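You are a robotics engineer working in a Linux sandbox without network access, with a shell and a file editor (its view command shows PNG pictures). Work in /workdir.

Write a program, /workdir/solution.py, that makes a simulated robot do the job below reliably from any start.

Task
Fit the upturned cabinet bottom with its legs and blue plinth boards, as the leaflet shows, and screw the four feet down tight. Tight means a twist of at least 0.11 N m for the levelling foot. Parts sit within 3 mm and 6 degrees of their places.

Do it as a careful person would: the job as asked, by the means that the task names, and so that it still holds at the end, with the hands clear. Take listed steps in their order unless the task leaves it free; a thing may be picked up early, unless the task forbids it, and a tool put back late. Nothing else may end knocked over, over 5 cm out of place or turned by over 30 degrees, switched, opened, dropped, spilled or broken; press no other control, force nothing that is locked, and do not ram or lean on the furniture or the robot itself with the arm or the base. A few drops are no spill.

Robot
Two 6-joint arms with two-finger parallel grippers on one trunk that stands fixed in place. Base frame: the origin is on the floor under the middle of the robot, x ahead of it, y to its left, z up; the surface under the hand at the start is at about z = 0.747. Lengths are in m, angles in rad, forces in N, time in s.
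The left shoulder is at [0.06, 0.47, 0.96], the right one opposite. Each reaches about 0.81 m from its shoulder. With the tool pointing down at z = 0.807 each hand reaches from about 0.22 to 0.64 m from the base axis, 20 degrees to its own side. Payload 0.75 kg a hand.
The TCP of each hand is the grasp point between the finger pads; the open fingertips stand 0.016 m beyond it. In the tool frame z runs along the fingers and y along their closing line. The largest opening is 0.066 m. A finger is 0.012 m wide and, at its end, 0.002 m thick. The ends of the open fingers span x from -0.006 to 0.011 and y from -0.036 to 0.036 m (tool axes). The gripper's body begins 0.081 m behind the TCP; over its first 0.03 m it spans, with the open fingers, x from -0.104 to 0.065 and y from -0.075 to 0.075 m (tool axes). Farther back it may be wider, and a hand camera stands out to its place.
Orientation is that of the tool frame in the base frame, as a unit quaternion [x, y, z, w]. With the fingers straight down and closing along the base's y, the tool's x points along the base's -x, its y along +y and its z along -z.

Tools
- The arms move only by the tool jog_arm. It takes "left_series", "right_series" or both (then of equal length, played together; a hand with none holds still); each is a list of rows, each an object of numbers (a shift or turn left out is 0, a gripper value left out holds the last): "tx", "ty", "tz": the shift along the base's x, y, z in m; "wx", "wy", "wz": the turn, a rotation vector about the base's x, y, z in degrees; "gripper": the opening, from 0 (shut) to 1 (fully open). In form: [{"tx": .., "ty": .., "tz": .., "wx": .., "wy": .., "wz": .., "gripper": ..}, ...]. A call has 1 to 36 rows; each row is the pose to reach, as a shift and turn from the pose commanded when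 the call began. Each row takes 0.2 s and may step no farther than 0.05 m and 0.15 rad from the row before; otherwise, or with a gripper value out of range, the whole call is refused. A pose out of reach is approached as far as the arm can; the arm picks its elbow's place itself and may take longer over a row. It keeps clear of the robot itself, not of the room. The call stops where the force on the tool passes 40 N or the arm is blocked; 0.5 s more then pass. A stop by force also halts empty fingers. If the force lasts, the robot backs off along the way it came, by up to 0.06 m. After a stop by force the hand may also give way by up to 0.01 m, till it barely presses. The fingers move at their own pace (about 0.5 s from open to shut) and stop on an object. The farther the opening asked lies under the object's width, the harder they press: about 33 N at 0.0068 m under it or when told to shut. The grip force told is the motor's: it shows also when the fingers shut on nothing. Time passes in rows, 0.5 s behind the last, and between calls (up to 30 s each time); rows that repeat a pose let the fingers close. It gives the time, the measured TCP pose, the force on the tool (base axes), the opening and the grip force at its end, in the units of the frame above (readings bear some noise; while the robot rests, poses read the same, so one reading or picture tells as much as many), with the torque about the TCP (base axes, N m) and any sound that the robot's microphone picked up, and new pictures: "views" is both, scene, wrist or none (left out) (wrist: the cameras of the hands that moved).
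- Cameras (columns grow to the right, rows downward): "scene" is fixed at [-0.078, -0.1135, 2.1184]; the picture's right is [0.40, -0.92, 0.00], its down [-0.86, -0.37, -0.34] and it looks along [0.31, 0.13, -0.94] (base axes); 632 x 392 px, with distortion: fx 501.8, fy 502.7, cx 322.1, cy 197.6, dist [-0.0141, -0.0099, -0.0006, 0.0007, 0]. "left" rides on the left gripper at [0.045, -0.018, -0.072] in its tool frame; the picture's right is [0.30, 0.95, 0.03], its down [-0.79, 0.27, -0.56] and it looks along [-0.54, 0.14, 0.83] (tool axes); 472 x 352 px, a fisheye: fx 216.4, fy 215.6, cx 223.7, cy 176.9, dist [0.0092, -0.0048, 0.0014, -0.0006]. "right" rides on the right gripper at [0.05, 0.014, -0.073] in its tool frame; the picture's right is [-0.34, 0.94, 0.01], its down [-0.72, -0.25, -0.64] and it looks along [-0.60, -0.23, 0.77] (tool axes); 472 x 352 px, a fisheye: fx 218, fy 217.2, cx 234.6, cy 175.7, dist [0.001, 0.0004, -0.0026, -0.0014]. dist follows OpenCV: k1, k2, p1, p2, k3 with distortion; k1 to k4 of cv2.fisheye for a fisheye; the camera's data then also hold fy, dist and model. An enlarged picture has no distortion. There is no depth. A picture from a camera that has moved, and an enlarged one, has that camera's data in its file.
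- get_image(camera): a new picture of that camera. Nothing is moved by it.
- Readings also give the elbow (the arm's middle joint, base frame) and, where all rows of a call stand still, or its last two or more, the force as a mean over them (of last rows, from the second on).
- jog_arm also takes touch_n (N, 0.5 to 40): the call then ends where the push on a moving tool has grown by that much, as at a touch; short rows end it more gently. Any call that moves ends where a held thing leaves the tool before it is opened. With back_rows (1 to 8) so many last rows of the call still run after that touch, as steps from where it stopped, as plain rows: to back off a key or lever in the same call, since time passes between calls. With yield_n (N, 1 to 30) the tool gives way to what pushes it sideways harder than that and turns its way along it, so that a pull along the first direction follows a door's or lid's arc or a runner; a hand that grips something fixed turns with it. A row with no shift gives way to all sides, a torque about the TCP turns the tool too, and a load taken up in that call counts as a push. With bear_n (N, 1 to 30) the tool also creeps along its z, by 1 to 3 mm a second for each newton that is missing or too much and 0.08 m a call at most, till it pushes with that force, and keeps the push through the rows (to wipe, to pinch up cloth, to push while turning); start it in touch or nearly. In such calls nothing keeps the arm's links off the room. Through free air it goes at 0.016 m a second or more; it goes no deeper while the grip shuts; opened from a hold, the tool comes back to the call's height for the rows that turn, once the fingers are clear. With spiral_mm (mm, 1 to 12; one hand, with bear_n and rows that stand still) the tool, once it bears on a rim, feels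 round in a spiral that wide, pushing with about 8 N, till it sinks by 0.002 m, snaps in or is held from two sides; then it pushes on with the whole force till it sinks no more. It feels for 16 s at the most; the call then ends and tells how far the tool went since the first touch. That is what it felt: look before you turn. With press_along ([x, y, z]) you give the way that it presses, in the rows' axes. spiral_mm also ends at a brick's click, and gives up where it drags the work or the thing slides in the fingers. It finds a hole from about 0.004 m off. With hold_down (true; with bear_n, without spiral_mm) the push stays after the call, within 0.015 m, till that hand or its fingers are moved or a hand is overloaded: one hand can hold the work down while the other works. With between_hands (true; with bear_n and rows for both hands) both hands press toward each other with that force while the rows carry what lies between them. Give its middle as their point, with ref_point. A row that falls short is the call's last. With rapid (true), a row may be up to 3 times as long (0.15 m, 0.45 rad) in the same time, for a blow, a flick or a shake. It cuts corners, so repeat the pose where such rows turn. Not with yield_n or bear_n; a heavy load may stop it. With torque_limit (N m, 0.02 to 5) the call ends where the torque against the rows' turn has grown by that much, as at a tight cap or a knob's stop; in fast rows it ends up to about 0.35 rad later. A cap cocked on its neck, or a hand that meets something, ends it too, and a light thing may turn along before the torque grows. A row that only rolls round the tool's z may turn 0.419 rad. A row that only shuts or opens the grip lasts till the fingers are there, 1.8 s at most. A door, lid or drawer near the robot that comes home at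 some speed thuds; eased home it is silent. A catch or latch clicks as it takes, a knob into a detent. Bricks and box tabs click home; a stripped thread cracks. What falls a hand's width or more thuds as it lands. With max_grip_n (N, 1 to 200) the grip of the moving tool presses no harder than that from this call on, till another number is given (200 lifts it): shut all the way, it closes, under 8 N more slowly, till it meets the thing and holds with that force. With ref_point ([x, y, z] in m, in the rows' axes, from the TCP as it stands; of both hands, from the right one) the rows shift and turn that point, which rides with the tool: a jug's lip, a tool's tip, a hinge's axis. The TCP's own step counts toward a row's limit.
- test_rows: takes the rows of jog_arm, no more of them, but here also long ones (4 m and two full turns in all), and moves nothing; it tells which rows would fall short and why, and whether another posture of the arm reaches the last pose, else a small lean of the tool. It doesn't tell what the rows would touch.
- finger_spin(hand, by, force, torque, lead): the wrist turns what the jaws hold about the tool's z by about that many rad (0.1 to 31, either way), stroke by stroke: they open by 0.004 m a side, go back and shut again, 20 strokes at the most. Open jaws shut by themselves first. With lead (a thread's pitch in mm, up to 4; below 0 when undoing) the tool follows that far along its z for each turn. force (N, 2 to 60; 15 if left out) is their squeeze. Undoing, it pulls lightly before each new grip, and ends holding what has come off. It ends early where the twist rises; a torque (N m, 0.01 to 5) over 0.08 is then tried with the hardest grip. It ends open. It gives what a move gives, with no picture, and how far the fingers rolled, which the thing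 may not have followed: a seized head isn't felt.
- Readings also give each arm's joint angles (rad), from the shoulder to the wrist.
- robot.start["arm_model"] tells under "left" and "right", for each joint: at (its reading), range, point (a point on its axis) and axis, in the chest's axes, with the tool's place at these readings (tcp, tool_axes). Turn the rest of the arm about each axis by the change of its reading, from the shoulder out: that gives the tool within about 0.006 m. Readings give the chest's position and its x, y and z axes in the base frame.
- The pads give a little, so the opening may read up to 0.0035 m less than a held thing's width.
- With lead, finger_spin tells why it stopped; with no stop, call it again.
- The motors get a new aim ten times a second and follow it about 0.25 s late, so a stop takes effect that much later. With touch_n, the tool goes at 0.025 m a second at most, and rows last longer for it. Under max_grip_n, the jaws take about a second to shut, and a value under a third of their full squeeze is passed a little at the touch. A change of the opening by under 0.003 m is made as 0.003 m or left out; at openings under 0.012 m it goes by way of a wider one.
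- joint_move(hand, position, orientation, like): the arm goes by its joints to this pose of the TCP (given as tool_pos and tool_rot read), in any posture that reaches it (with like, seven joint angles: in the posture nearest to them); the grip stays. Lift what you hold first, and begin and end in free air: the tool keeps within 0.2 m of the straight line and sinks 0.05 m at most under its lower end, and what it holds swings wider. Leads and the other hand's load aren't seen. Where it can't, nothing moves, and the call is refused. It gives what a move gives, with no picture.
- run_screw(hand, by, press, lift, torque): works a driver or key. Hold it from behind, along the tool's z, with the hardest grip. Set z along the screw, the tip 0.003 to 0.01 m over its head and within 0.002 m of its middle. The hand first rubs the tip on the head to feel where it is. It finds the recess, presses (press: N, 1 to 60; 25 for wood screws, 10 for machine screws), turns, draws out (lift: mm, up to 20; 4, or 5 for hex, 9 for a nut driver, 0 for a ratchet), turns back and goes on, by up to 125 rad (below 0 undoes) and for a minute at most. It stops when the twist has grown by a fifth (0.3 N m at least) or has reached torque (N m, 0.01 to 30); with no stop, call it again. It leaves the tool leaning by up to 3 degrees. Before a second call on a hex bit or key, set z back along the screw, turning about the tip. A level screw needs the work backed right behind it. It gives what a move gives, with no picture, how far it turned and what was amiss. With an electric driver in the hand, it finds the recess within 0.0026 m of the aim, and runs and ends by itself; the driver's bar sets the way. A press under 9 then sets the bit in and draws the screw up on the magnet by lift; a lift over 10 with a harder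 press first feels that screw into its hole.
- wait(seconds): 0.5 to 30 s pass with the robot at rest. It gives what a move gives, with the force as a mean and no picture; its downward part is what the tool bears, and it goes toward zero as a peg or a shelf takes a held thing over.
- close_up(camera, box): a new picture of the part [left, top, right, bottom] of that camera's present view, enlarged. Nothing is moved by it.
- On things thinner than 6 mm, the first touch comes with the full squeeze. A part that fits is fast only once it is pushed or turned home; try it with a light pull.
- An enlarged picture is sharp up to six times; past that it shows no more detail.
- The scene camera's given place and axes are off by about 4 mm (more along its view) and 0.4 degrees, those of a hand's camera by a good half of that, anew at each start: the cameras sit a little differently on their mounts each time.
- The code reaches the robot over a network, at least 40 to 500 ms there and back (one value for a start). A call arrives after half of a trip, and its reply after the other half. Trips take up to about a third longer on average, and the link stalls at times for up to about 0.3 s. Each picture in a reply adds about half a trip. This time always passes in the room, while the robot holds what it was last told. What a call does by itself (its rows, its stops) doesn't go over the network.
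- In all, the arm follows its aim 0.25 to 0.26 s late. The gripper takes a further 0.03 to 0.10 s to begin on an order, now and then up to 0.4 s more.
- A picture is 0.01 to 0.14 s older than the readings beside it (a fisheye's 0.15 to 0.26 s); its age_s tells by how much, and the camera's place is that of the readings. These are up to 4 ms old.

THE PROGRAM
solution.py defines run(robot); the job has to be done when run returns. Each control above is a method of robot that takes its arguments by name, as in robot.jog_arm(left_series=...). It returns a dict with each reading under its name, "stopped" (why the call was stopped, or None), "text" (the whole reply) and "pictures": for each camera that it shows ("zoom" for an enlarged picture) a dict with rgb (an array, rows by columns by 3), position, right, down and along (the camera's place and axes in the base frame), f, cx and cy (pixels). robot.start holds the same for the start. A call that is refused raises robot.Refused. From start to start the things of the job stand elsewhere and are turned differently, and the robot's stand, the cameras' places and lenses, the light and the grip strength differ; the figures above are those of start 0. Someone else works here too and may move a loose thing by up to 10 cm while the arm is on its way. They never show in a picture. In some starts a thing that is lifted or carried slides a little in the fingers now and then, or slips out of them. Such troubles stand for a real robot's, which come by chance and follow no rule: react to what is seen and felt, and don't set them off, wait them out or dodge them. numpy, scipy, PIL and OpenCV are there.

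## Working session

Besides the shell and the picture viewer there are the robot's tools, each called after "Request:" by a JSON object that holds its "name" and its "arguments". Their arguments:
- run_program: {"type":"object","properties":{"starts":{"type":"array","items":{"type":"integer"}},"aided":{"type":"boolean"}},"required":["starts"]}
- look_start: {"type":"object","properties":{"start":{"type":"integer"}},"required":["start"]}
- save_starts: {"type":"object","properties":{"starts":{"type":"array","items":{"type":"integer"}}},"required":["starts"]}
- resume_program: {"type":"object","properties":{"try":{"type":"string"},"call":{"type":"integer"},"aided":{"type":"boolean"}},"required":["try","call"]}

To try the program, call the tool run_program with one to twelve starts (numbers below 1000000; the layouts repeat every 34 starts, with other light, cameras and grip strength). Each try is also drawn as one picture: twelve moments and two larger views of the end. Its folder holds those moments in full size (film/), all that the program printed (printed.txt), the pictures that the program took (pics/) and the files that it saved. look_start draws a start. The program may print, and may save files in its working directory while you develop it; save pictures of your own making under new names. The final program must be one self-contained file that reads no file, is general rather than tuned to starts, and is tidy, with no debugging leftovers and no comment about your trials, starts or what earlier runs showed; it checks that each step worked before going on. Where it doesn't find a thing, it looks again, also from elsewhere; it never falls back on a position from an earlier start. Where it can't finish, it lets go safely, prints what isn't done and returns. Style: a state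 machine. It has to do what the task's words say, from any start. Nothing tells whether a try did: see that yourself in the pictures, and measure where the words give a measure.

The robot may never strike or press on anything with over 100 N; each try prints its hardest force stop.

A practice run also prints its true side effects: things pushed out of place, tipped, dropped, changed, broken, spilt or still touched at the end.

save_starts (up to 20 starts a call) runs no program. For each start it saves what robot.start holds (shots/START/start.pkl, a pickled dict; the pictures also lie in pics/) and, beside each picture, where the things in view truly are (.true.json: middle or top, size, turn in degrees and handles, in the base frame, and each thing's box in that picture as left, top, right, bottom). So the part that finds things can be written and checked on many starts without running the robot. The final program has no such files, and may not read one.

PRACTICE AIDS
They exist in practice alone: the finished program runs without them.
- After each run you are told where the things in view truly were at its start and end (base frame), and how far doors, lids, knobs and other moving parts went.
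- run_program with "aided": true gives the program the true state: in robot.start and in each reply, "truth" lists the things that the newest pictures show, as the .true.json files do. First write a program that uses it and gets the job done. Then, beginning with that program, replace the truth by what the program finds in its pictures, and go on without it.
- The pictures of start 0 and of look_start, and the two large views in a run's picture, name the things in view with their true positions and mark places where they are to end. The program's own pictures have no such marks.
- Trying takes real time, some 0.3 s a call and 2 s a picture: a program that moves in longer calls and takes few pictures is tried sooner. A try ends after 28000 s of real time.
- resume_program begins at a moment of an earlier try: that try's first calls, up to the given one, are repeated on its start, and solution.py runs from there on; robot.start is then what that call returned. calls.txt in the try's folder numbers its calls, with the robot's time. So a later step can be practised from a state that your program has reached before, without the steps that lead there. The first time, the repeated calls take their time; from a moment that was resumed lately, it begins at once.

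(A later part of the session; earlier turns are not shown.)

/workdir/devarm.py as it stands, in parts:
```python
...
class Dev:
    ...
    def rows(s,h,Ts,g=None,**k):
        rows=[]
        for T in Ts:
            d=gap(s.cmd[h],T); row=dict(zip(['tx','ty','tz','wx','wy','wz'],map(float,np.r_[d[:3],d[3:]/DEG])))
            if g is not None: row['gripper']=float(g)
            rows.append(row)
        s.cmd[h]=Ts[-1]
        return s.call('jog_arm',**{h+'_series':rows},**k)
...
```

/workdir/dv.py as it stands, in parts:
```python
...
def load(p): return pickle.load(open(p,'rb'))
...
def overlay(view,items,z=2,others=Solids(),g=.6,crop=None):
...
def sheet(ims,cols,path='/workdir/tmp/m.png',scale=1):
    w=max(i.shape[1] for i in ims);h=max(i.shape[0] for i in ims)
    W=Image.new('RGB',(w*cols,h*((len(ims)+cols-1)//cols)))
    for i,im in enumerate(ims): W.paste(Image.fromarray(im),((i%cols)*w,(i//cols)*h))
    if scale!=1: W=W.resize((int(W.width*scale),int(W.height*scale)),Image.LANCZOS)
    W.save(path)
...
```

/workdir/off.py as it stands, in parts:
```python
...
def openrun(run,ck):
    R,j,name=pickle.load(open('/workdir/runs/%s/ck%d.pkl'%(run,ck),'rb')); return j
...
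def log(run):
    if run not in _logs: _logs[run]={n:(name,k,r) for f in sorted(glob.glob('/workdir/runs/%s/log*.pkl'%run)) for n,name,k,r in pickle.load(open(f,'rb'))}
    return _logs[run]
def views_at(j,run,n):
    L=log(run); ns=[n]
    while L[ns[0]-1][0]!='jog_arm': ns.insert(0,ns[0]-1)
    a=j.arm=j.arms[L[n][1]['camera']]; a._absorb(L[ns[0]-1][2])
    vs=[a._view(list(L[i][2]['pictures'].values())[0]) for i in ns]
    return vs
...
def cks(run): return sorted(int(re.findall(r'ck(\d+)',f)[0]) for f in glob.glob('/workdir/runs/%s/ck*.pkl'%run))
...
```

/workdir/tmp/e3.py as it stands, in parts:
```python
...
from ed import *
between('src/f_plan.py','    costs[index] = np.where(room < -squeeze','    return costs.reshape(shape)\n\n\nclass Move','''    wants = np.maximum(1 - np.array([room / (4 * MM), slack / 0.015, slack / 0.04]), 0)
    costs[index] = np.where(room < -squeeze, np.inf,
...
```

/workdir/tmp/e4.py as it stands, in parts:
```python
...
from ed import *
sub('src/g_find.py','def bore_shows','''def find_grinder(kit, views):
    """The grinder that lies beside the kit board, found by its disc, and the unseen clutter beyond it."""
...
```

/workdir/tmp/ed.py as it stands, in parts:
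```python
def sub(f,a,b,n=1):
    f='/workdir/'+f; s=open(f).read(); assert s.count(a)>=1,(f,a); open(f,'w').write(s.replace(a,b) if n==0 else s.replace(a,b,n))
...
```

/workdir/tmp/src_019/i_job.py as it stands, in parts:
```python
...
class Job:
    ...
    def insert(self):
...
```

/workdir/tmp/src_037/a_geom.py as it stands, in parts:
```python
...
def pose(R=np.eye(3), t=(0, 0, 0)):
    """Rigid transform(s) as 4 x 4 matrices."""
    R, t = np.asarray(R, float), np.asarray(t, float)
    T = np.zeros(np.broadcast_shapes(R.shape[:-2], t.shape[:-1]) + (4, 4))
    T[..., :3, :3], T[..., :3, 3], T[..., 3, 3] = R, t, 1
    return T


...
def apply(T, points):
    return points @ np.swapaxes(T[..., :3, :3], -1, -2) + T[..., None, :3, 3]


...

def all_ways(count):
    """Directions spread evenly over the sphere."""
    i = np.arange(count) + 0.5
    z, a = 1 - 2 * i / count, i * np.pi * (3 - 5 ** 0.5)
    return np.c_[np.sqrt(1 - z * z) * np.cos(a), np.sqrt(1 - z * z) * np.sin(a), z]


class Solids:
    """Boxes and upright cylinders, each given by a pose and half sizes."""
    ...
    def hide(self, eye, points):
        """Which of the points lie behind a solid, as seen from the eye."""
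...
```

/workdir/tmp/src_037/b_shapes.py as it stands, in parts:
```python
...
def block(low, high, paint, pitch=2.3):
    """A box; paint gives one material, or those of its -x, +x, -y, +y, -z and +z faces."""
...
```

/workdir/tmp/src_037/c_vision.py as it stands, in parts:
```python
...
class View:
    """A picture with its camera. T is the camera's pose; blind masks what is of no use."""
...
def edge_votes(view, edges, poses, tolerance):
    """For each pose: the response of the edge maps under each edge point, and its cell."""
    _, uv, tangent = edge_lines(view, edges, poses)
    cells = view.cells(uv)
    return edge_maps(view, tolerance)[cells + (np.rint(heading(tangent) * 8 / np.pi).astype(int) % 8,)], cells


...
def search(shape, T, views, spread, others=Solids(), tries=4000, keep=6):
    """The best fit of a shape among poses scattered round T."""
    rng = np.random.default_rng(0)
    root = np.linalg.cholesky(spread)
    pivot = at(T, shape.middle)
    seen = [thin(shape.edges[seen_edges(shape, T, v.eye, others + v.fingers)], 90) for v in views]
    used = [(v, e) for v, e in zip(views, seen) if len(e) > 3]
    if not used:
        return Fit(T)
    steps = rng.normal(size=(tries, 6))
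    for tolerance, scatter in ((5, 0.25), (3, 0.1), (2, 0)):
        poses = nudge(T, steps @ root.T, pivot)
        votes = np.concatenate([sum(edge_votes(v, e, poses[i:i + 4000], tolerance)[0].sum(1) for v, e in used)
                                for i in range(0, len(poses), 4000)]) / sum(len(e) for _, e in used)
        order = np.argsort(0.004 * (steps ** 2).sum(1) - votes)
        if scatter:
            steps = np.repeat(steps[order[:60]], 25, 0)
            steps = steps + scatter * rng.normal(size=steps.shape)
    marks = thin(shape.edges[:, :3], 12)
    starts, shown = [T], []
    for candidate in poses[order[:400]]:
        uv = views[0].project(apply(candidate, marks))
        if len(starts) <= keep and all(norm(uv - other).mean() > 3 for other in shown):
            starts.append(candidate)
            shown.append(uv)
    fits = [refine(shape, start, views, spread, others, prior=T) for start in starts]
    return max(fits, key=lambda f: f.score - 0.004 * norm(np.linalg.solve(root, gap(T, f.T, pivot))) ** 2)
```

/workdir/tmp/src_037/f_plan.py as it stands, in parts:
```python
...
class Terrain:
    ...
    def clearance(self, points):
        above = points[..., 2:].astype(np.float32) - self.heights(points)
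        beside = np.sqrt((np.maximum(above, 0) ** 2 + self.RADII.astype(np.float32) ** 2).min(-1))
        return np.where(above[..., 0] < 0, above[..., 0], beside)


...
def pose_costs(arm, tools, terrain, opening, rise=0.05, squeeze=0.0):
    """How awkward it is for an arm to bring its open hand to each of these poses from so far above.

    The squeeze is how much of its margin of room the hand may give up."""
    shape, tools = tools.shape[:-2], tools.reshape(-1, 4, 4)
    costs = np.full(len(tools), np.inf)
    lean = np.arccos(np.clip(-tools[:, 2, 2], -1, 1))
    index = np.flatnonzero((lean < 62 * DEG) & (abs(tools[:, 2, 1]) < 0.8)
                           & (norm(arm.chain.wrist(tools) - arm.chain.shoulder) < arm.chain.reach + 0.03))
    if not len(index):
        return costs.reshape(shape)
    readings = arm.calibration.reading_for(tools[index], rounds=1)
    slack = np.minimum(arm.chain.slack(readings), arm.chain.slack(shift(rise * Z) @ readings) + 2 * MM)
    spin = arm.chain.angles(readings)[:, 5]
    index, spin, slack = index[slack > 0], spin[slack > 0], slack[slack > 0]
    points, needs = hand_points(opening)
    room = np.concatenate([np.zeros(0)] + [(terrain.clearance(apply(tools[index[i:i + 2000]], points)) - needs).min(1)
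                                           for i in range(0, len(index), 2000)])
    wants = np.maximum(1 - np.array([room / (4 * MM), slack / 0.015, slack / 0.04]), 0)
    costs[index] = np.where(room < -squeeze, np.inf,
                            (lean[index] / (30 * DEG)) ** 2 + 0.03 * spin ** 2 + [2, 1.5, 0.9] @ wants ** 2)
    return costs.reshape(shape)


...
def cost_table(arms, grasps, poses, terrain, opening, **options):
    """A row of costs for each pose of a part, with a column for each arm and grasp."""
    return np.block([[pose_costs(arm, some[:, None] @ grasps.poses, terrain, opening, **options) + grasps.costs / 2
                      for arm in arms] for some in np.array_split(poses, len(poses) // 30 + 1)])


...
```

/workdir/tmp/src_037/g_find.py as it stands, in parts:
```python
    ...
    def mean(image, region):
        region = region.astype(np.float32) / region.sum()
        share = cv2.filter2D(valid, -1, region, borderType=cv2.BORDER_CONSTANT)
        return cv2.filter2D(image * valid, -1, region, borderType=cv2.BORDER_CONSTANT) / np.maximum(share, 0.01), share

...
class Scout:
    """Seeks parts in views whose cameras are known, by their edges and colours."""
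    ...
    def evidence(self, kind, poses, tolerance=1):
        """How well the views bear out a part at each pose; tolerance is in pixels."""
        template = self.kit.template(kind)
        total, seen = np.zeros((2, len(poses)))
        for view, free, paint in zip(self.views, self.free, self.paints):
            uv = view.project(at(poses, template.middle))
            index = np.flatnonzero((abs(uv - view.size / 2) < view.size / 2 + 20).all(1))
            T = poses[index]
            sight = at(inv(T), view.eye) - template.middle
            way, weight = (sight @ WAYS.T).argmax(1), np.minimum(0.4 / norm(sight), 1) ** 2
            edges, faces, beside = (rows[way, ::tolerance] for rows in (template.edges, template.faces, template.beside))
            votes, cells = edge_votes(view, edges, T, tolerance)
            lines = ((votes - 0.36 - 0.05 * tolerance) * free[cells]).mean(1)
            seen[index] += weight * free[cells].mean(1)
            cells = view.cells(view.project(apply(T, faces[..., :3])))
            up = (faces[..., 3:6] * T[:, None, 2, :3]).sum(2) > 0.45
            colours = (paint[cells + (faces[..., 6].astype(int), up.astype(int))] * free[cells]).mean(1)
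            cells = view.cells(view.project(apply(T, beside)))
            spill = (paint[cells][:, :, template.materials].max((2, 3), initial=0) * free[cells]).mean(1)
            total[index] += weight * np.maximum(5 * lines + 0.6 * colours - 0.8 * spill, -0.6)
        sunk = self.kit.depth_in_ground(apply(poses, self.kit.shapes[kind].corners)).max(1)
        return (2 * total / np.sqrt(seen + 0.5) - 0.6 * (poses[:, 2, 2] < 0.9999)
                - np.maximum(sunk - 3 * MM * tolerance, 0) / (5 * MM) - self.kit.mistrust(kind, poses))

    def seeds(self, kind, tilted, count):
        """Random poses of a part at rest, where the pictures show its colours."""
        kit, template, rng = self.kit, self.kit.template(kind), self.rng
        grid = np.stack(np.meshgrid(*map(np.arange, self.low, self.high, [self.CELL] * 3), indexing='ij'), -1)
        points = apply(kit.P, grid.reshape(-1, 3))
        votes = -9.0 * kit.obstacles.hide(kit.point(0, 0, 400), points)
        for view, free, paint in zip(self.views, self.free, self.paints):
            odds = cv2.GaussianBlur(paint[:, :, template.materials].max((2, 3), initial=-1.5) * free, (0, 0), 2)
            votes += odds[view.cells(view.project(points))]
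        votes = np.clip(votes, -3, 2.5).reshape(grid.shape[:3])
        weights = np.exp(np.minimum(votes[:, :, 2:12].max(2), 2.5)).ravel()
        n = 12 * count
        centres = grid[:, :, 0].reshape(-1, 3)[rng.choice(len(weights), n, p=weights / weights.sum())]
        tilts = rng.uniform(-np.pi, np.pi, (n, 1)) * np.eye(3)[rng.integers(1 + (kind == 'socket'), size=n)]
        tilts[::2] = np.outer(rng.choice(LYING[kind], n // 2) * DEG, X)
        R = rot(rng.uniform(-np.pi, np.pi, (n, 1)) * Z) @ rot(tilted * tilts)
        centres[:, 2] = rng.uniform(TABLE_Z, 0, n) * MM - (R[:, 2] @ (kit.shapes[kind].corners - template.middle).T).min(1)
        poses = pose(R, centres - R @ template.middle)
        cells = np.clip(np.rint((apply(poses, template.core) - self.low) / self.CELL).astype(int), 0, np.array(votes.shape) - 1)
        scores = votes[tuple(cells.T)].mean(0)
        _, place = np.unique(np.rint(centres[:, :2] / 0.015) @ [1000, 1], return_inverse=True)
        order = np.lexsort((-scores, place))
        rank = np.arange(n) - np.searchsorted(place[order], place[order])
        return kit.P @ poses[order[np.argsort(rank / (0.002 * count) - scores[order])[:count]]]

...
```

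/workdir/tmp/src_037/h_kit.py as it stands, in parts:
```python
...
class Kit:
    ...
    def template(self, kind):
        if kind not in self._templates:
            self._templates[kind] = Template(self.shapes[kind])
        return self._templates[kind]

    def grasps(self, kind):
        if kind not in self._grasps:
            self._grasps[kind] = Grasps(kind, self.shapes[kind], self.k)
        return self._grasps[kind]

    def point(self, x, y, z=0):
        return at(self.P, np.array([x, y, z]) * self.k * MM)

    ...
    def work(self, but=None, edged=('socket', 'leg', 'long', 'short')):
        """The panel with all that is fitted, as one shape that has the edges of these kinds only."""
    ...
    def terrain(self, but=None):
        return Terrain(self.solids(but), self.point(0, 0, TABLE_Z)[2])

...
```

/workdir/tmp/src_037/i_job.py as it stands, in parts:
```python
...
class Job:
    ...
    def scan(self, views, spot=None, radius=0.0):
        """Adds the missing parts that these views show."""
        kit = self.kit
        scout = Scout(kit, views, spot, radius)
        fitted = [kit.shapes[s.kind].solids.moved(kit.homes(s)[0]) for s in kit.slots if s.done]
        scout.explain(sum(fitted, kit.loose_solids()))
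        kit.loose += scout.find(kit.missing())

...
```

```bash
cd /workdir && sed -n 331,700p src/i_job.py
```

```text
    def gauge(self):
        """Measures how each camera sits on its hand, if need be against other backgrounds."""
        for arm in self.arms.values():
            arm.grip(FULL_OPEN)
            for yaw in (0.6, -0.6, 1.2, 0):
                if arm.gauge():
                    break
                self.use(arm)
                self.travel(arm.vantage(np.array([0.4, arm.chain.shoulder[1] / 3, 0.775]), 0.36, yaw))
        return self.seek_panel

    def seek_panel(self):
        for side, x, y in (('left', 0.45, 0.1), ('left', 0.58, 0.1), ('left', 0.45, 0.3), ('right', 0.45, -0.1)):
            self.use(self.arms[side])
            self.travel(self.arm.vantage(np.array([x, y, 0.775]), 0.38, 0), FULL_OPEN)
            view = self.arm.look()
            if self.sight_panel(view, find_panel(view, self.kit.shapes['panel'], 0.775)):
                return self.survey
        return self.finish

    def survey(self):
        """Looks over the whole kit; the first time it also calibrates, later it looks from other places."""
        kit, first = self.kit, self.surveys == 0
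        views = [s[0] for s in self.sightings if first]
        for side, *station in STATIONS:
            x, y, distance, yaw = station + (not first) * self.rng.normal(size=4) * [50, 60, 0.02, 30]
            self.use(self.arms[side])
            arm = self.arm
            self.travel(arm.vantage(kit.point(x, y), distance, heading(kit.P[:3, 0]) + (yaw - 90) * DEG), FULL_OPEN)
            view = arm.look()
            views.append(view)
            panel, doubt = kit.shapes['panel'], 2 * arm.calibration.doubt(arm.reading, kit.P[:3, 3])
            if not first:
                self.fix([view], kit.loose_solids())
            elif not self.sight_panel(view, search(panel, kit.P, [view], doubt, tries=30000)):
                self.sight_panel(view, find_panel(view, panel, kit.P[2, 3]))
        if first:
            kit.obstacles = find_leaflet(kit, views) + find_grinder(kit, views)
        self.surveys += 1
        kit.loose = list(filter(kit.slot_of, kit.loose))
        self.scan(views)
        return self.choose

    def inspect(self):
        """Looks round one spot from three sides."""
        self.use(min(self.arms.values(), key=lambda arm: norm(arm.chain.shoulder - self.spot) - 0.05 * (arm is self.arm)))
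        arm, views = self.arm, []
        outward = heading(self.spot - arm.chain.shoulder) + self.rng.uniform(-0.3, 0.3)
        for yaw, distance in ((-1.2, 0.24), (0, 0.28), (1.2, 0.24)):
            target = np.r_[self.spot[:2], self.kit.P[2, 3]] - 0.03 * rot((outward + yaw) * Z) @ X
            self.travel(arm.vantage(target, distance, outward + yaw), FULL_OPEN)
            views.append(arm.look())
            self.fix(views[-1:], self.kit.loose_solids())
        self.scan(views, self.spot, 0.16)
        return self.choose

    def choose(self):
        """Plans the next move for the first open slot. Parts that lie on the panel come first.

        All feet are started before one is tightened, since that twist rocks the other legs."""
        kit = self.kit
        slot = self.slot = min((s for s in kit.slots if not s.done), key=lambda s: s.turned > 300 * DEG, default=None)
        if slot is None:
            return self.review
        if self.arm.clock > TIME_LIMIT or slot.moves > 70:
            return self.finish
        slot.moves += 1
        parts = [part for part in kit.loose if part.kind == slot.kind and kit.slot_of(part) in (slot, None)]
        for group in (list(filter(kit.slot_of, parts)), list(filter(kit.on_panel, parts)), parts):
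            for effort, enough in enumerate((5, 14, np.inf)):
                moves = [self.plan(part, effort) for part in group]
                if any(move.cost < enough for move in moves):
                    self.move, self.part = min(zip(moves, group), key=lambda pair: pair[0].cost)
                    return self.approach
        for self.part in parts:
            if not self.part.inspected and not kit.slot_of(self.part):
                return self.lose(kit.middle(self.part))
        return self.hunt

    def hunt(self):
        """No part for the open slot is known or can be taken: looks somewhere else."""
        kit, lookout = self.kit, LOOKOUTS[self.hunts % len(LOOKOUTS)]
        self.hunts += 1
        if self.hunts > 4 * len(LOOKOUTS):
            return self.finish
        if lookout is None:
            return self.survey
        kit.loose = [part for part in kit.loose if part.kind != self.slot.kind or kit.slot_of(part)]
        self.spot = kit.point(*lookout)
        return self.inspect

    def approach(self):
        """Brings the open hand over the part, and looks until the part stays where the hand expects it."""
        self.use(self.move.arm)
        arm, part, planned = self.arm, self.part, self.part.T
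        if part.kind == 'leg' and abs(part.T[2, 2]) < 0.7:
            if self.locate([self.look_into(part)], covariance(6 * MM, 0.1)).T[:3, 2] @ part.T[:3, 2] < 0:
                part.T = part.T @ self.shape.flip
                return self.choose
        way = way_in(part.T @ self.move.grasp)
        self.travel(shift(-1.3 * HOVER * way) @ part.T @ self.move.grasp, self.move.opening)
        tilt = 0.04 if part.T[2, 2] > 0.999 else 0.12
        if self.kit.slot_of(part):
            self.fix([arm.look()], self.kit.loose_solids())
        for attempt in range(5):
            fit = self.locate([arm.zoom(apply(part.T, self.shape.corners), 45)], covariance(6 * MM, [tilt, tilt, 0.08]))
            if fit.score < GOOD_FIT:
                break
            step, change = gap(part.T, fit.T, self.kit.middle(part)), gap(planned, fit.T, self.kit.middle(part))
            part.T, part.evidence = fit.T, max(part.evidence, 4)
            if norm(change[:3]) > 0.015 or norm(change[3:]) > 0.2:
                return self.choose
            if attempt and norm(step[:3]) < 2.5 * MM:
                return self.grasp
            arm.poise(shift(-0.8 * HOVER * way) @ part.T @ self.move.grasp, way)
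        self.let_down()
        return self.verify if self.kit.slot_of(part) else self.lose(self.kit.middle(part))

    def grasp(self):
        arm, part, T = self.arm, self.part, self.part.T @ self.move.grasp
        if arm.descend(T, way_in(T)):
            arm.grip(0)
            if self.holding:
                meant = inv(self.move.grasp)
                across_pads = gap(meant, inv(arm.T) @ part.T, np.zeros(3)) * [1, 0, 1, 0, 1, 0]
                arm.held = inv(arm.calibration.bracket()) @ nudge(meant, across_pads, np.zeros(3))
                return self.centre if self.move.final and self.kit.slot_of(part) else self.carry
            arm.grip(self.move.opening)
        self.withdraw()
        self.let_down()
        return self.choose

    def carry(self):
        arm, move = self.arm, self.move
        above = shift((0.02 + move.final * self.depth) * Z) @ move.goal
        arrived = self.withdraw() and self.travel(arm.tool_for(above))
        if not arrived and self.holding:
            self.travel(arm.tool_for(above))
        if not self.holding:
            return self.lose(arm.T[:3, 3])
        self.check_hand()
        return self.enter if move.final else self.set_down

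    def stow(self):
        """Picks a free place for the part in the hand."""
        arm, terrain = self.arm, self.kit.terrain(self.part)
        stops, tolls = self.stops(self.part, terrain, True)
        costs = pose_costs(arm, arm.tool_for(stops), terrain, self.move.opening) + tolls + 6 * (stops[:, 2, 2] < 0.99)
        costs += self.rng.uniform(0, 0.5, len(costs))
        self.move.goal, self.move.final = stops[costs.argmin()], False
        return self.carry

    def set_down(self):
        """Lowers the part until it stands; where it meets something too soon, another place is tried."""
        self.slot.moves += 1
        self.hover(self.move.goal, 6 * MM + 9 * MM * (self.part.kind in NESTS), tries=2)
        for force in (2.5, 5):
            height = self.press(self.move.goal, force, 3.5 * MM, -8 * MM)
            if not self.holding:
                return self.lose(self.arm.T[:3, 3])
            if height < 6 * MM or self.slot.moves > 60:
                return self.release
        self.kit.bumps.append(self.move.goal[:3, 3])
        return self.stow

    def enter(self):
        """Lines the part up with its opening, and feels and sees whether it goes in."""
        arm, slot, goal, hidden = self.arm, self.slot, self.move.goal, self.slot.kind == 'foot'
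        attempt = slot.tries % 9
        slot.tries += 1
        if attempt == 8 or norm(gap(arm.carried @ self.move.grasp, arm.T)[3:]) > 18 * DEG or not self.within_reach(goal):
            return self.stow
        opening = self.peek() if hidden else goal
        self.hover(opening, self.depth + 8 * MM, tries=1)
        views = self.check_hand()
        opening, pinch = (opening, 0) if hidden else self.sight_opening(views)
        mouth = self.feel_rim(opening) if hidden else self.depth
        aim = shift((attempt + 1) // 3 * 0.9 * MM * rot(2.4 * slot.tries * Z) @ X) @ opening
        if slot.kind == 'short':
            self.ease_in(aim, (-1) ** slot.tries, max(pinch / 2 + 0.8 * MM, 0))
        else:
            self.hover(aim, mouth + 4.5 * MM, tries=4)
        for depth in (7, 14)[:len(self.leads)]:
            height = self.press(aim, PUSHES[slot.kind][0] * (1 + attempt / 8), 3.5 * MM, mouth - depth * MM)
            self.part.T = shift(height * Z) @ aim
            if not self.holding:
                return self.slipped
            if len(self.leads) > 1:
                self.check_hand()
                height = self.lead_offsets()[:, 2].max()
            if height > mouth - (1.8 if hidden else 2.5) * MM:
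                return self.back_out
            if height < mouth - 6 * MM:
                break
        slot.turned = 0.0
        return self.centre if hidden else self.seat

    def centre(self):
        """Brings a part that stands in its slot upright, and to the slot's middle."""
        arm, goal = self.arm, self.move.goal
        self.part.T = shift(self.offset(goal)[2] * Z) @ goal
        for _ in range(3):
            if norm(self.lead_offsets()[:, :2]).max() > (0.7 if self.reviews else 2) * MM:
                arm.line(arm.tool_for(self.part.T), 0.002)
        if not self.reviews:
            return self.screw if self.slot.kind == 'foot' else self.seat
        self.press(goal, 3, 3 * MM)
        return self.release

    def seat(self):
        """Pushes the part home, and harder only while it is seen to go straight. If it sticks, it is taken afresh."""
        goal = self.move.goal
        aim = shift(gap(self.part.T, goal)[2] * Z) @ self.part.T
        for force in PUSHES[self.slot.kind][1:]:
            height = self.press(aim, force, 5 * MM)
            if not self.holding:
                return self.slipped
            if height > 2 * MM:
                self.check_hand()
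            if self.offset(goal)[2] < 2 * MM:
                return self.release
            if norm(self.lead_offsets()[:, :2]).max() > 2.2 * MM:
                break
        self.slot.jams += 1
        inside = self.lead_offsets()[:, 2].max() < self.depth - 10 * MM
        return self.release if inside and self.slot.jams % 3 else self.back_out

    def back_out(self):
        """Lifts the part clear of its opening, in stages so that no sideways push drags the work along."""
        arm = self.arm
        arm.relax()
        for _ in range(6):
            rise = self.depth + 8 * MM - self.lead_offsets()[:, 2].min()
            if rise > 4 * MM:
                arm.line(shift(min(rise, 0.02) * Z) @ arm.T, 0.005)
        return self.enter if self.holding else self.slipped

    def slipped(self):
        """The part has left the hand at its slot."""
        self.part.T, self.arm.held = shift(self.depth / 3 * Z) @ self.move.goal, None
        self.arm.grip(self.grasps.width + 9 * MM)
        self.withdraw()
        return self.verify

    def screw(self):
        """Turns the foot as far as the arm can, or until it takes the full twist; the nearer that is, the slower."""
        arm, slot, T = self.arm, self.slot, self.part.T
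        first = arm.carried
        start = arm.tool_for(pose(rot(heading(first[:3, 0]) * Z), T[:3, 3]))

        def helix(angles):
            return shift(np.outer(angles / (2 * np.pi), -THREAD_PITCH * Z)) @ sweep(start, T[:3, 3], angles)
        count = max(6, 3 + stroke_lengths(arm, helix(FULL_TURN), self.kit.terrain(self.part), self.grasps.width + 9 * MM)[3])
        angles = [a for i, a in enumerate(FULL_TURN[1:count]) if i % 2 or slot.turned + a > 800 * DEG]
        if slot.twists:
            angles = np.union1d(angles, np.arange(1, 16) * DEG)
        stopped = arm.wind(helix(np.array(angles)), self.tip, PUSHES['foot'][0], torque_limit=TWIST)['stopped']
        turned = wrap(heading(first[:3, 0]) - heading(arm.carried[:3, 0]) - 170 * DEG) + 170 * DEG
        slot.turned += turned
        slot.twists = ('torque' in str(stopped)) * (1 + slot.twists * (turned < 35 * DEG))
        return self.release

    def release(self):
        arm = self.arm
        arm.relax()
        self.part.T, arm.held = arm.carried, None
        arm.grip(max(arm.width, self.grasps.width) + 9 * MM)
        self.withdraw()
        if self.move.skew:
            return self.lose(self.kit.middle(self.part))
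        return self.verify if self.move.final and (self.part.kind != 'foot' or self.slot.twists > 1) else self.choose

    def verify(self):
        """Sees whether the part stands in its slot and how far in, if need be from other sides."""
        arm, kit, part, slot = self.arm, self.kit, self.part, self.slot
        outward = heading(kit.middle(part) - arm.chain.shoulder)
        for yaw in (0, -0.8, 0.8):
            if yaw:
                self.travel(arm.vantage(kit.middle(part), 0.2, outward + yaw), FULL_OPEN)
            views = [arm.look(), arm.zoom(apply(part.T, self.shape.corners), 60)]
            self.fix(views, kit.loose_solids())
            fit = self.locate(views, covariance([2 * MM, 2 * MM, 6 * MM], 0.03))
            if fit.score > 0.48:
                break
        else:
            return self.lose(kit.middle(part))
        part.T, misfit = fit.T, kit.misfit(slot, fit.T)
        fast = slot.twists > 1 if part.kind == 'foot' else abs(misfit[5]) < 4 * DEG
        if fast and norm(misfit[:2]) < 2.5 * MM and abs(misfit[2]) < 2.2 * MM and norm(misfit[3:5]) < 4 * DEG:
            slot.done = True
            kit.loose.remove(part)
        return self.choose

    def review(self):
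        """Measures feet and boards against the panel from two sides, and reopens the slots of those that are off."""
        kit, views = self.kit, []
        self.use(self.arms['left'])
        arm, base = self.arm, kit.work(edged=('socket',))
        for x, yaw in ((75, -140), (-75, -40)):
            self.travel(arm.vantage(kit.point(x, 0, 40), 0.25, heading(kit.P[:3, 0]) + yaw * DEG), FULL_OPEN)
            pair = [arm.look(), arm.zoom(np.array([kit.point(1.3 * x, y, 70) for y in (-75, 75)]), 30)]
            views += pair * self.fix(pair, Solids(), base)
        self.reviews += 1
        for kinds in (('foot',), ('long', 'short')):
            for slot in [slot for slot in kit.slots if slot.kind in kinds]:
                self.part = Part(slot.kind, kit.homes(slot)[0], 9, True)
                spread = covariance([2.5 * MM, 2.5 * MM, 0.6 * MM], [0.03, 0.03, 0.015])
                fit = self.fit_part(self.part.T, views, spread, kit.work(slot).solids.moved(kit.P) + kit.loose_solids())
                self.slot, self.part.T, misfit = slot, fit.T, norm(kit.misfit(slot, fit.T)[:3])
                if fit.score < 0.3 and fit.count > 100:
                    slot.done, slot.twists, slot.turned = False, 0, 0
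                elif fit.score > 0.4 and misfit > (1.1 + 0.2 * self.reviews) * MM:
                    slot.done = False
                    slot.done = misfit < TOLERANCE and self.plan(self.part, 0).cost > 14
                    kit.loose += [self.part] * (not slot.done)
            if not all(slot.done for slot in kit.slots):
                return self.choose if self.reviews < 7 else self.finish
        return self.finish

    def recover(self):
        """After a call that failed: puts away what the hand holds, and looks afresh."""
        if self.arm.held is not None:
            self.part.T = self.arm.carried
            return self.release if self.kit.slot_of(self.part) else self.stow
        return self.survey if self.sightings and self.faults < 5 else self.finish

    def finish(self):
        self.use(self.arm.other)
        self.use(self.arm.other)


def run(robot):
    job = Job(robot)
    state = job.gauge
    while state and job.faults < 10:
        try:
            state = state()
        except (robot.Refused, ValueError, IndexError, cv2.error) as fault:
            print(f'The step "{state.__name__}" failed: {fault}')
            job.faults += 1
            state = job.recover
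    undone = [slot.name for slot in job.kit.slots if not slot.done]
    print('Not done: ' + ', '.join(undone) if undone else 'All parts are fitted and the feet are tight.')
```

```bash
cd /workdir && cat devlog.py dv.py sm.py tt.py tmp/ed.py; free -m; df -h . | tail -1; ls runs | tail -12; ls runs/037_start98 | head -30
```

```text
import pickle,glob,sys,types,os,time
def build():
    src=''.join(open(f).read() for f in sorted(glob.glob('/workdir/src/[a-z]_*.py')))
    open('asm_src.py','w').write(src)
    m=types.ModuleType('asm'); sys.modules['asm']=m
    exec(compile(src,os.path.abspath('asm_src.py'),'exec'),m.__dict__); return m
class Logged:
    """robot wrapper: counts calls, keeps replies, survives pickling"""
    real=None
    def __init__(s,robot): Logged.real=robot; s.start=robot.start; s.Refused=robot.Refused; s.n=0; s.log=[]; s.truth=robot.start.get('truth')
    def __getstate__(s): return {'n':s.n}
    def __setstate__(s,d): s.__dict__.update(d); s.log=[]; s.start=Logged.real.start if Logged.real else None; s.Refused=Logged.real.Refused if Logged.real else Exception; s.truth=None
    def __getattr__(s,name):
        if name.startswith('__'): raise AttributeError(name)
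        def f(**k):
            r=getattr(Logged.real,name)(**k); s.n+=1
            s.log.append((s.n,name,k,r)); s.truth=r.get('truth',s.truth)
            return r
        return f
    def save(s):
        for i in range(0,len(s.log),100): pickle.dump(s.log[i:i+100],open('log%02d.pkl'%(i//100),'wb'))
def checkpoint(obj,n): pickle.dump(obj,open(f'ck{n}.pkl','wb'))
import glob,pickle,os,sys,time
sys.path.insert(0,"/workdir")
_src=''.join(open(f).read() for f in sorted(glob.glob('/workdir/src/[a-z]_*.py')))
open('/workdir/tmp/_all.py','w').write(_src)
exec(compile(_src,'/workdir/tmp/_all.py','exec'))
from PIL import Image
np.set_printoptions(precision=2,suppress=True,linewidth=200)
def load(p): return pickle.load(open(p,'rb'))
def lift(rgb,g=.6): return (255*(rgb/255.)**g).astype(np.uint8)
def overlay(view,items,z=2,others=Solids(),g=.6,crop=None):
    im=cv2.resize(lift(view.rgb,g),None,fx=z,fy=z,interpolation=cv2.INTER_CUBIC)
    for it in items:
        sh,T=it[:2]; col=it[2] if len(it)>2 else (255,0,0)
        e=sh.edges[seen_edges(sh,T,view.eye,others+view.fingers)]
        uv=view.project(apply(T,e[:,:3]))
        for u,v in uv[view.usable(uv)]:
            cv2.circle(im,(int((u+.5)*z*4-2),int((v+.5)*z*4-2)),4,col,-1,cv2.LINE_AA,2)
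    if crop is not None:
        u,v=view.project(crop[0]); r=crop[1]
        im=cv2.getRectSubPix(im,(2*r,2*r),(float((u+.5)*z),float((v+.5)*z)))
    return im
def sheet(ims,cols,path='/workdir/tmp/m.png',scale=1):
    w=max(i.shape[1] for i in ims);h=max(i.shape[0] for i in ims)
    W=Image.new('RGB',(w*cols,h*((len(ims)+cols-1)//cols)))
    for i,im in enumerate(ims): W.paste(Image.fromarray(im),((i%cols)*w,(i//cols)*h))
    if scale!=1: W=W.resize((int(W.width*scale),int(W.height*scale)),Image.LANCZOS)
    W.save(path)
KIND={'leg socket':'socket','square leg':'leg','levelling foot':'foot','long plinth board':'long','short plinth board':'short'}
import sys,glob,re
C=dict(APPROACH='a',GRASP='g',CARRY='c',ENTER='E',BACK_OUT='B',SEAT='S',SCREW='w',SET_DOWN='D',VERIFY='V',INSPECT='I',SURVEY='Y',STOW='T',SLIPPED='!',REVIEW='R',CENTRE='',SHOVE='H',TIP='X')
for p in sys.argv[1:]:
  for d in sorted(glob.glob('/workdir/runs/%s*'%p)):
    out=[];cur=None
    for l in open(d+'/trace.txt'):
        w=l.split()
        if w[0]=='APPROACH':
            m=re.match(r'APPROACH #(\d+) t=\d+ real=\d+ (.*) (left|right) cost \S+ final (\w+) lean (\d+)/(\d+)',l)
            name=''.join(x[0] for x in m[2].split()[:-1])+m[2].split()[-1][0].upper()
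            if name!=cur: cur=name; out.append(' %s#%s:'%(name,m[1]))
            out.append('l' if m[3]=='left' else 'r')
        elif w[0] in C: out.append(C[w[0]])
        elif 'force on the tool' in l: out.append('F')
        elif 'reach' in l: out.append('^')
        elif '!!' in l and 'torque' not in l: out.append('?')
    s=''.join(out)
    s=re.sub(r'((l|r)gw)\1+',lambda m:'(%sw%d)'%(m[2],len(m[0])//3),s).replace('gcESV','.')
    print(d.split('/')[-1],s)
import sys,re,glob
d=glob.glob('/workdir/runs/%s*'%sys.argv[1])[0] if '_' in sys.argv[1] else None
a,b=map(int,sys.argv[2:4]); n=0
for l in open(d+'/trace.txt'):
    m=re.search(r'#(\d+)',l)
    if m: n=int(m[1])
    if a<=n<=b: print(re.sub(r' t=\d+ real=\d+','',l.strip())[:160])
def sub(f,a,b,n=1):
    f='/workdir/'+f; s=open(f).read(); assert s.count(a)>=1,(f,a); open(f,'w').write(s.replace(a,b) if n==0 else s.replace(a,b,n))
def between(f,a,b,new):
    f='/workdir/'+f; s=open(f).read(); i=s.index(a); k=s.index(b,i+1) if b else len(s); open(f,'w').write(s[:i]+new+s[k:])
               total        used        free      shared  buff/cache   available
Mem:            3983         323        3700          13         166        3659
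Swap:              0           0           0
/dev/vda        252G   12G   71G  14% /
036_start102
036_start103
036_start112
036_start70
037_start117
037_start43
037_start45
037_start47
037_start55
037_start67
037_start98
037_start99
asm_src.py
calls.txt
ck109.pkl
ck120.pkl
ck130.pkl
ck152.pkl
ck163.pkl
ck174.pkl
ck195.pkl
ck21.pkl
ck211.pkl
ck234.pkl
ck247.pkl
ck261.pkl
ck285.pkl
ck308.pkl
ck323.pkl
ck343.pkl
ck35.pkl
ck368.pkl
ck377.pkl
ck57.pkl
ck73.pkl
ck84.pkl
film
film.png
pics
printed.txt
s002_1_work.jpg
s004_2_work.jpg
```

```bash
cd /workdir && tail -5 runs/037_start98/calls.txt; cat runs/037_start98/printed.txt | tail; tail -12 runs/037_start98/trace.txt; cat > tmp/mem.py <<'EOF'
import sys; sys.path.insert(0,'/workdir')
from off import *
import resource,tracemalloc
run='037_start99'
j=openrun(run,min(cks(run)))
L={n:(name,k,r) for n,name,k,r in pickle.load(open('/workdir/runs/%s/log00.pkl'%run,'rb'))}
views=[s[0] for s in j.sightings]
print(len(views),resource.getrusage(0).ru_maxrss/1e3)
del L
j.kit.loose=[]
tracemalloc.start()
def peak(name,f):
    def g(*a,**k):
        tracemalloc.reset_peak(); b=tracemalloc.get_traced_memory()[0]; t=time.time(); r=f(*a,**k); p=tracemalloc.get_traced_memory()[1]
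        if p-b>60e6: print(name,a[1] if len(a)>1 and isinstance(a[1],str) else '', 'base %.0f peak +%.0f MB %.1fs'%(b/1e6,(p-b)/1e6,time.time()-t))
        return r
    return g
Scout.seeds=peak('seeds',Scout.seeds); Scout.evidence=peak('evid',Scout.evidence); View.hidden_by=peak('hid',View.hidden_by)
t=time.time(); j.scan(views); print(time.time()-t,len(j.kit.loose),resource.getrusage(0).ru_maxrss/1e3)
EOF
python tmp/mem.py
```

```text
388 723.7 s get_image
389 727.4 s jog_arm
390 727.5 s get_image
391 732.9 s jog_arm
392 733.0 s get_image
     see work 0.70 1063 [-0.2 0.2 0.1 -0.0 0.0 -0.0] #375
     see work 0.74 1006 [0.1 0.2 -0.2 -0.0 -0.0 -0.0] #377
    found {'leg': 1, 'foot': 1} leg 1.5 (531,0,788) t69
CHOOSE #377 t=661 real=930 
HUNT #377 t=661 real=940 
SURVEY #377 t=661 real=940 
     see work 0.71 947 [0.2 0.2 0.1 -0.0 -0.0 -0.1] #379
     see work 0.69 141 [0.1 -0.4 0.3 -0.1 -0.0 -0.0] #381
     see work 0.61 1132 [-0.8 -0.2 -0.3 -0.0 0.1 -0.0] #384
     see work 0.63 1098 [0.2 0.1 -0.6 0.0 -0.1 -0.1] #388
     see work 0.66 734 [0.3 -0.5 -0.1 -0.1 -0.0 -0.1] #390
     see work 0.65 1203 [0.3 0.4 -0.3 0.1 -0.1 -0.0] #392
7 124.816
seeds long base 58 peak +265 MB 3.4s
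evid long base 61 peak +149 MB 1.5s
evid long base 98 peak +87 MB 0.7s
evid long base 135 peak +76 MB 0.4s
seeds short base 172 peak +265 MB 1.6s
evid short base 176 peak +121 MB 1.5s
seeds leg base 174 peak +265 MB 1.3s
evid leg base 178 peak +113 MB 0.9s
seeds socket base 176 peak +265 MB 1.8s
evid socket base 179 peak +111 MB 0.9s
seeds foot base 177 peak +265 MB 1.7s
evid foot base 181 peak +114 MB 1.0s
seeds long base 179 peak +263 MB 1.0s
evid long base 181 peak +118 MB 1.3s
seeds long base 179 peak +356 MB 1.4s
evid long base 183 peak +231 MB 2.6s
seeds leg base 179 peak +263 MB 0.9s
evid leg base 181 peak +113 MB 0.9s
seeds leg base 179 peak +356 MB 1.2s
evid leg base 183 peak +224 MB 2.0s
seeds foot base 179 peak +263 MB 0.9s
evid foot base 181 peak +113 MB 1.0s
seeds foot base 179 peak +356 MB 1.2s
evid foot base 183 peak +226 MB 2.0s
65.51504755020142 16 707.024
```

```bash
cd /workdir && cat > tmp/e1.py <<'EOF'
from ed import *
sub('src/a_geom.py','''def all_ways(count):''','''def in_batches(function, rows, size):
    """function(rows), worked out so many rows at a time to save memory."""
    return np.concatenate([function(some) for some in np.array_split(rows, len(rows) // size + 1)])


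def all_ways(count):''')
sub('src/c_vision.py','''        votes = np.concatenate([sum(edge_votes(v, e, poses[i:i + 4000], tolerance)[0].sum(1) for v, e in used)
                                for i in range(0, len(poses), 4000)]) / sum(len(e) for _, e in used)
        order = np.argsort(0.004 * (steps ** 2).sum(1) - votes)''','''        votes = in_batches(lambda some: np.hstack([edge_votes(v, e, some, tolerance)[0] for v, e in used]).mean(1),
                           poses, 2000)
        order = np.argsort(0.004 * (steps ** 2).sum(1) - votes)''')
sub('src/f_plan.py','''    room = np.concatenate([np.zeros(0)] + [(terrain.clearance(apply(tools[index[i:i + 2000]], points)) - needs).min(1)
                                           for i in range(0, len(index), 2000)])''','''    room = in_batches(lambda some: (terrain.clearance(apply(some, points)) - needs).min(1), tools[index], 1000)''')
sub('src/f_plan.py','''    return np.block([[pose_costs(arm, some[:, None] @ grasps.poses, terrain, opening, **options) + grasps.costs / 2
                      for arm in arms] for some in np.array_split(poses, len(poses) // 30 + 1)])''','''    def rows(some):
        tools = some[:, None] @ grasps.poses
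        return np.hstack([pose_costs(arm, tools, terrain, opening, **options) + grasps.costs / 2 for arm in arms])
    return in_batches(rows, poses, 30)''')
sub('src/g_find.py','''        """How well the views bear out a part at each pose; tolerance is in pixels."""
        template''','''        """How well the views bear out a part at each pose; tolerance is in pixels."""
        return in_batches(lambda some: self._evidence(kind, some, tolerance), poses, 2000)

    def _evidence(self, kind, poses, tolerance):
        template''')
sub('src/g_find.py','''        votes = -9.0 * kit.obstacles.hide(kit.point(0, 0, 400), points)''','''        votes = -9.0 * in_batches(lambda some: kit.obstacles.hide(kit.point(0, 0, 400), some), points, 20000)''')
sub('src/g_find.py','''        poses = pose(R, centres - R @ template.middle)
        cells = np.clip(np.rint((apply(poses, template.core) - self.low) / self.CELL).astype(int), 0, np.array(votes.shape) - 1)
        scores = votes[tuple(cells.T)].mean(0)
''','''        poses = pose(R, centres - R @ template.middle)

        def score(some):
            cells = np.rint((apply(some, template.core) - self.low) / self.CELL).astype(int)
            return votes[tuple(np.clip(cells, 0, np.array(votes.shape) - 1).T)].mean(0)
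        scores = in_batches(score, poses, 20000)
''')
EOF
cd tmp && python e1.py && cd .. && python tmp/lint.py | grep -v unused; python tmp/mem.py
```

```text
undefined x in top
undefined y in top
unknown attrs {'joint_move'}
never used set() lines 2302 longest 128
7 124.912
seeds long base 58 peak +93 MB 3.6s
evid long base 61 peak +67 MB 1.6s
evid long base 98 peak +67 MB 0.8s
evid long base 135 peak +76 MB 0.5s
seeds short base 172 peak +86 MB 1.4s
seeds leg base 174 peak +86 MB 1.3s
seeds socket base 176 peak +98 MB 1.7s
seeds foot base 177 peak +128 MB 1.8s
seeds long base 179 peak +91 MB 1.1s
seeds long base 179 peak +157 MB 1.3s
seeds leg base 179 peak +84 MB 0.8s
seeds leg base 179 peak +143 MB 1.2s
seeds foot base 179 peak +127 MB 0.9s
seeds foot base 179 peak +229 MB 1.2s
68.78600239753723 16 608.92
```

```bash
cd /workdir && python sm.py 037_start47 037_start45; grep -n -A14 "^REVIEW" runs/037_start47/trace.txt | cut -c1-230 | sed 's/ t=[0-9]* real=[0-9]*//' | grep -v "grip\|CHOOSE" | tail -70
```

```text
037_start47 Y flS#21:lglgcEBESV frS#77:rgcEBESV nlS#125:l. nrS#157:r. flL#190:l. frL#228:r. nlL#263:rgcDl. nrL#322:r. flB#358:l. nlB#397:l. lsB#429:rgcDl. rsB#487:rgcEBESV flF#554:rgrgcDlgcEw(lw3) frF#651:rgcEw(rw3) nlF#726:rgcDlgcEwlgw nrF#795:rgcEwrgwrg(rw2) flF#878:(lw7)V frF#968:(rw4)^rg(rw4)V nlF#1086:(lw4)V nrF#1143:rgwrg(rw5)VR flF#1246:lgV nlF#1266:lgVlgVlgVlgVR
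037_start45 Y flS#22:ll. frS#61:l. nlS#97:l. nrS#130:r. flL#168:l. frL#203:r. nlL#244:rgcDlgcEBESV nrL#311:r. flB#352:lgcDl.YIIYII nlB#464:l. lsB#499:rgcDl.lgSVlgSVlgSV rsB#622:rgcEBESV flF#687:lgcEw(lw2) frF#752:rgcEwrg(rw4) nlF#855:rgcDlgcEwlgw nrF#923:rgcEw(lw4) flF#1025:(lw5)V frF#1101:(rw2)rg(rw8)V nlF#1247:(lw3)V nrF#1287:(lw2)l^gw(lw3)VR flF#1373:lglgV nlF#1401:lgVRlgVR
1066:REVIEW #1237 
1067-     see work 0.63 719 [0.5 -0.3 -1.4 0.1 -0.0 -0.2] #1243
1068-     see work 0.66 632 [0.4 1.1 -1.0 0.3 -0.0 -0.1] #1246
1069-     see foot 0.63 572 [7.9 -0.9 0.3 0.0 1.4 11.8] #1246
1070-     see foot 0.64 448 [0.9 0.9 0.1 0.2 0.3 -9.4] #1246
1071-     see foot 0.70 540 [2.9 -0.3 0.2 -0.1 0.7 4.6] #1246
1072-     see foot 0.73 368 [0.8 0.8 0.1 -0.3 0.3 7.9] #1246
1073-    TRUE flB(0.8,-1.3,-0.5) nlB(0.2,-1.1,-0.5) lsB(0.1,-1.7,-0.5) rsB(0.6,0.2,-0.5) flF(1.2,-5.7,0.1)t5 frF(-0.1,0.3,-0.9) nlF(-0.1,-1.9,-0.9)t2 nrF(-0.8,0.1,-0.9)
1075-APPROACH #1246 far left foot left cost 0.0 final True lean 15/16 at [545.4 105.0 843.0]
1076-     see work 0.57 525 [1.3 -0.2 0.3 -0.1 -0.3 0.0] #1248
1077-     see work 0.58 516 [1.2 0.0 -0.4 -0.1 -0.1 -0.1] #1248
1078-     see foot 0.59 186 [-2.0 1.5 -0.2 0.2 2.1 -12.5] #1249
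1079-     see foot 0.70 186 [-3.1 0.9 1.3 1.0 4.4 13.2] #1249
1080-     see foot 0.68 176 [0.3 -0.6 0.9 1.0 0.1 13.0] #1253
--
1164:REVIEW #1335 
1165-     see work 0.56 662 [1.7 -3.0 1.0 -0.7 -0.5 -0.3] #1339
1166-     see work 0.66 663 [3.0 -3.8 -3.2 -0.6 -0.6 -0.7] #1339
1167-     see work 0.61 654 [1.9 -1.4 -0.1 -0.2 -0.5 -0.3] #1342
1168-     see foot 0.65 568 [1.2 -0.4 -0.1 0.2 0.5 12.9] #1342
1169-     see foot 0.66 400 [0.3 0.1 -0.1 0.1 0.9 -9.2] #1342
1170-     see foot 0.69 509 [-1.3 -0.3 0.2 -0.5 -0.0 4.2] #1342
1171-     see foot 0.75 368 [1.3 0.4 -0.0 -0.3 1.3 8.7] #1342
1172-     see long 0.65 980 [0.1 0.9 -0.2 0.3 0.3 -0.4] #1342
1173-     see long 0.60 565 [-0.1 -0.3 0.1 0.0 0.7 0.6] #1342
1174-     see short 0.79 252 [-1.2 0.9 -0.2 -0.3 -0.0 1.2] #1342
1175-     see short 0.91 179 [0.0 1.1 -0.0 -0.3 -0.0 0.2] #1342
1176-    TRUE flB(0.8,0.3,-0.0) nlB(0.0,0.9,-0.0) lsB(2.2,2.7,-0.0) rsB(0.4,0.8,-0.0) flF(0.8,0.1,-0.4) frF(-0.0,-0.2,-0.4) nlF(0.7,2.4,-0.4)t2 nrF(0.2,0.1,-0.4)
1177-FINISH #1342 
```

```bash
cd /workdir && cat > tmp/rv1.py <<'EOF'
import sys; sys.path.insert(0,'/workdir')
from off import *
run,n=sys.argv[1],int(sys.argv[2])
j=openrun(run,n); L=log(run); kit=j.kit
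ns=[i for i in range(n+1,n+14) if i in L and L[i][0]=='close_up'][:2]
base=kit.work(edged=('socket',)); ims=[]
for i in ns:
    vs=views_at(j,run,i); print(j.fix(vs,Solids(),base),at(inv(kit.P),vs[0].eye)*1e3)
    ims+=[overlay(v,[(base,kit.P,(0,255,0))],z=2) for v in vs]
    print([v.size for v in vs])
sheet(ims,2)
for t in L[ns[-1]-1][2]['truth']: print(t)
EOF
python tmp/rv1.py 037_start47 1335 | cut -c1-200
```

```text
True [121.19  64.51 284.11]
[array([472, 352]), array([472, 472])]
True [-89.99 100.36 260.62]
[array([472, 352]), array([472, 472])]
{'name': 'leg socket', 'centre': [0.468, 0.106, 0.784], 'size': [0.043, 0.038, 0.034], 'yaw': -100.0, 'tilt': 1, 'foot_top_z': [0.766, 0.801]}
{'name': 'square leg', 'centre': [0.539, 0.095, 0.813], 'size': [0.025, 0.025, 0.066], 'yaw': 170.0, 'tilt': 0, 'foot_top_z': [0.78, 0.846]}
{'name': 'leg socket', 'centre': [0.539, 0.094, 0.783], 'size': [0.043, 0.038, 0.034], 'yaw': 80.0, 'tilt': 0, 'foot_top_z': [0.766, 0.8]}
{'name': 'square leg', 'centre': [0.516, -0.045, 0.813], 'size': [0.025, 0.025, 0.066], 'yaw': 80.0, 'tilt': 0, 'foot_top_z': [0.78, 0.846]}
{'name': 'leg socket', 'centre': [0.516, -0.045, 0.783], 'size': [0.043, 0.038, 0.034], 'yaw': 80.0, 'tilt': 0, 'foot_top_z': [0.766, 0.8]}
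{'name': 'square leg', 'centre': [0.445, -0.033, 0.813], 'size': [0.025, 0.025, 0.066], 'yaw': 171.0, 'tilt': 0, 'foot_top_z': [0.78, 0.846]}
{'name': 'leg socket', 'centre': [0.445, -0.033, 0.783], 'size': [0.043, 0.038, 0.034], 'yaw': -100.0, 'tilt': 0, 'foot_top_z': [0.766, 0.8]}
{'name': 'square leg', 'centre': [0.467, 0.107, 0.813], 'size': [0.025, 0.025, 0.066], 'yaw': 80.0, 'tilt': 2, 'foot_top_z': [0.78, 0.847]}
{'name': 'long plinth board', 'centre': [0.447, 0.038, 0.809], 'size': [0.24, 0.05, 0.066], 'yaw': -99.0, 'tilt': 0, 'foot_top_z': [0.776, 0.842]}
{'name': 'short plinth board', 'centre': [0.474, -0.073, 0.809], 'size': [0.123, 0.011, 0.066], 'yaw': 171.0, 'tilt': 0, 'foot_top_z': [0.776, 0.842]}
{'name': 'long plinth board', 'centre': [0.536, 0.024, 0.809], 'size': [0.24, 0.05, 0.066], 'yaw': 80.0, 'tilt': 0, 'foot_top_z': [0.776, 0.842]}
{'name': 'short plinth board', 'centre': [0.507, 0.137, 0.809], 'size': [0.123, 0.011, 0.066], 'yaw': -8.0, 'tilt': 0, 'foot_top_z': [0.776, 0.842]}
{'name': 'levelling foot', 'centre': [0.445, -0.033, 0.845], 'size': [0.041, 0.041, 0.025], 'yaw': 38.0, 'tilt': 0, 'foot_top_z': [0.833, 0.857]}
{'name': 'levelling foot', 'centre': [0.466, 0.107, 0.845], 'size': [0.041, 0.041, 0.025], 'yaw': 111.0, 'tilt': 2, 'foot_top_z': [0.832, 0.859]}
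{'name': 'levelling foot', 'centre': [0.516, -0.045, 0.845], 'size': [0.041, 0.041, 0.025], 'yaw': -162.0, 'tilt': 0, 'foot_top_z': [0.833, 0.857]}
{'name': 'levelling foot', 'centre': [0.539, 0.095, 0.845], 'size': [0.041, 0.041, 0.025], 'yaw': 69.0, 'tilt': 0, 'foot_top_z': [0.833, 0.857]}
```

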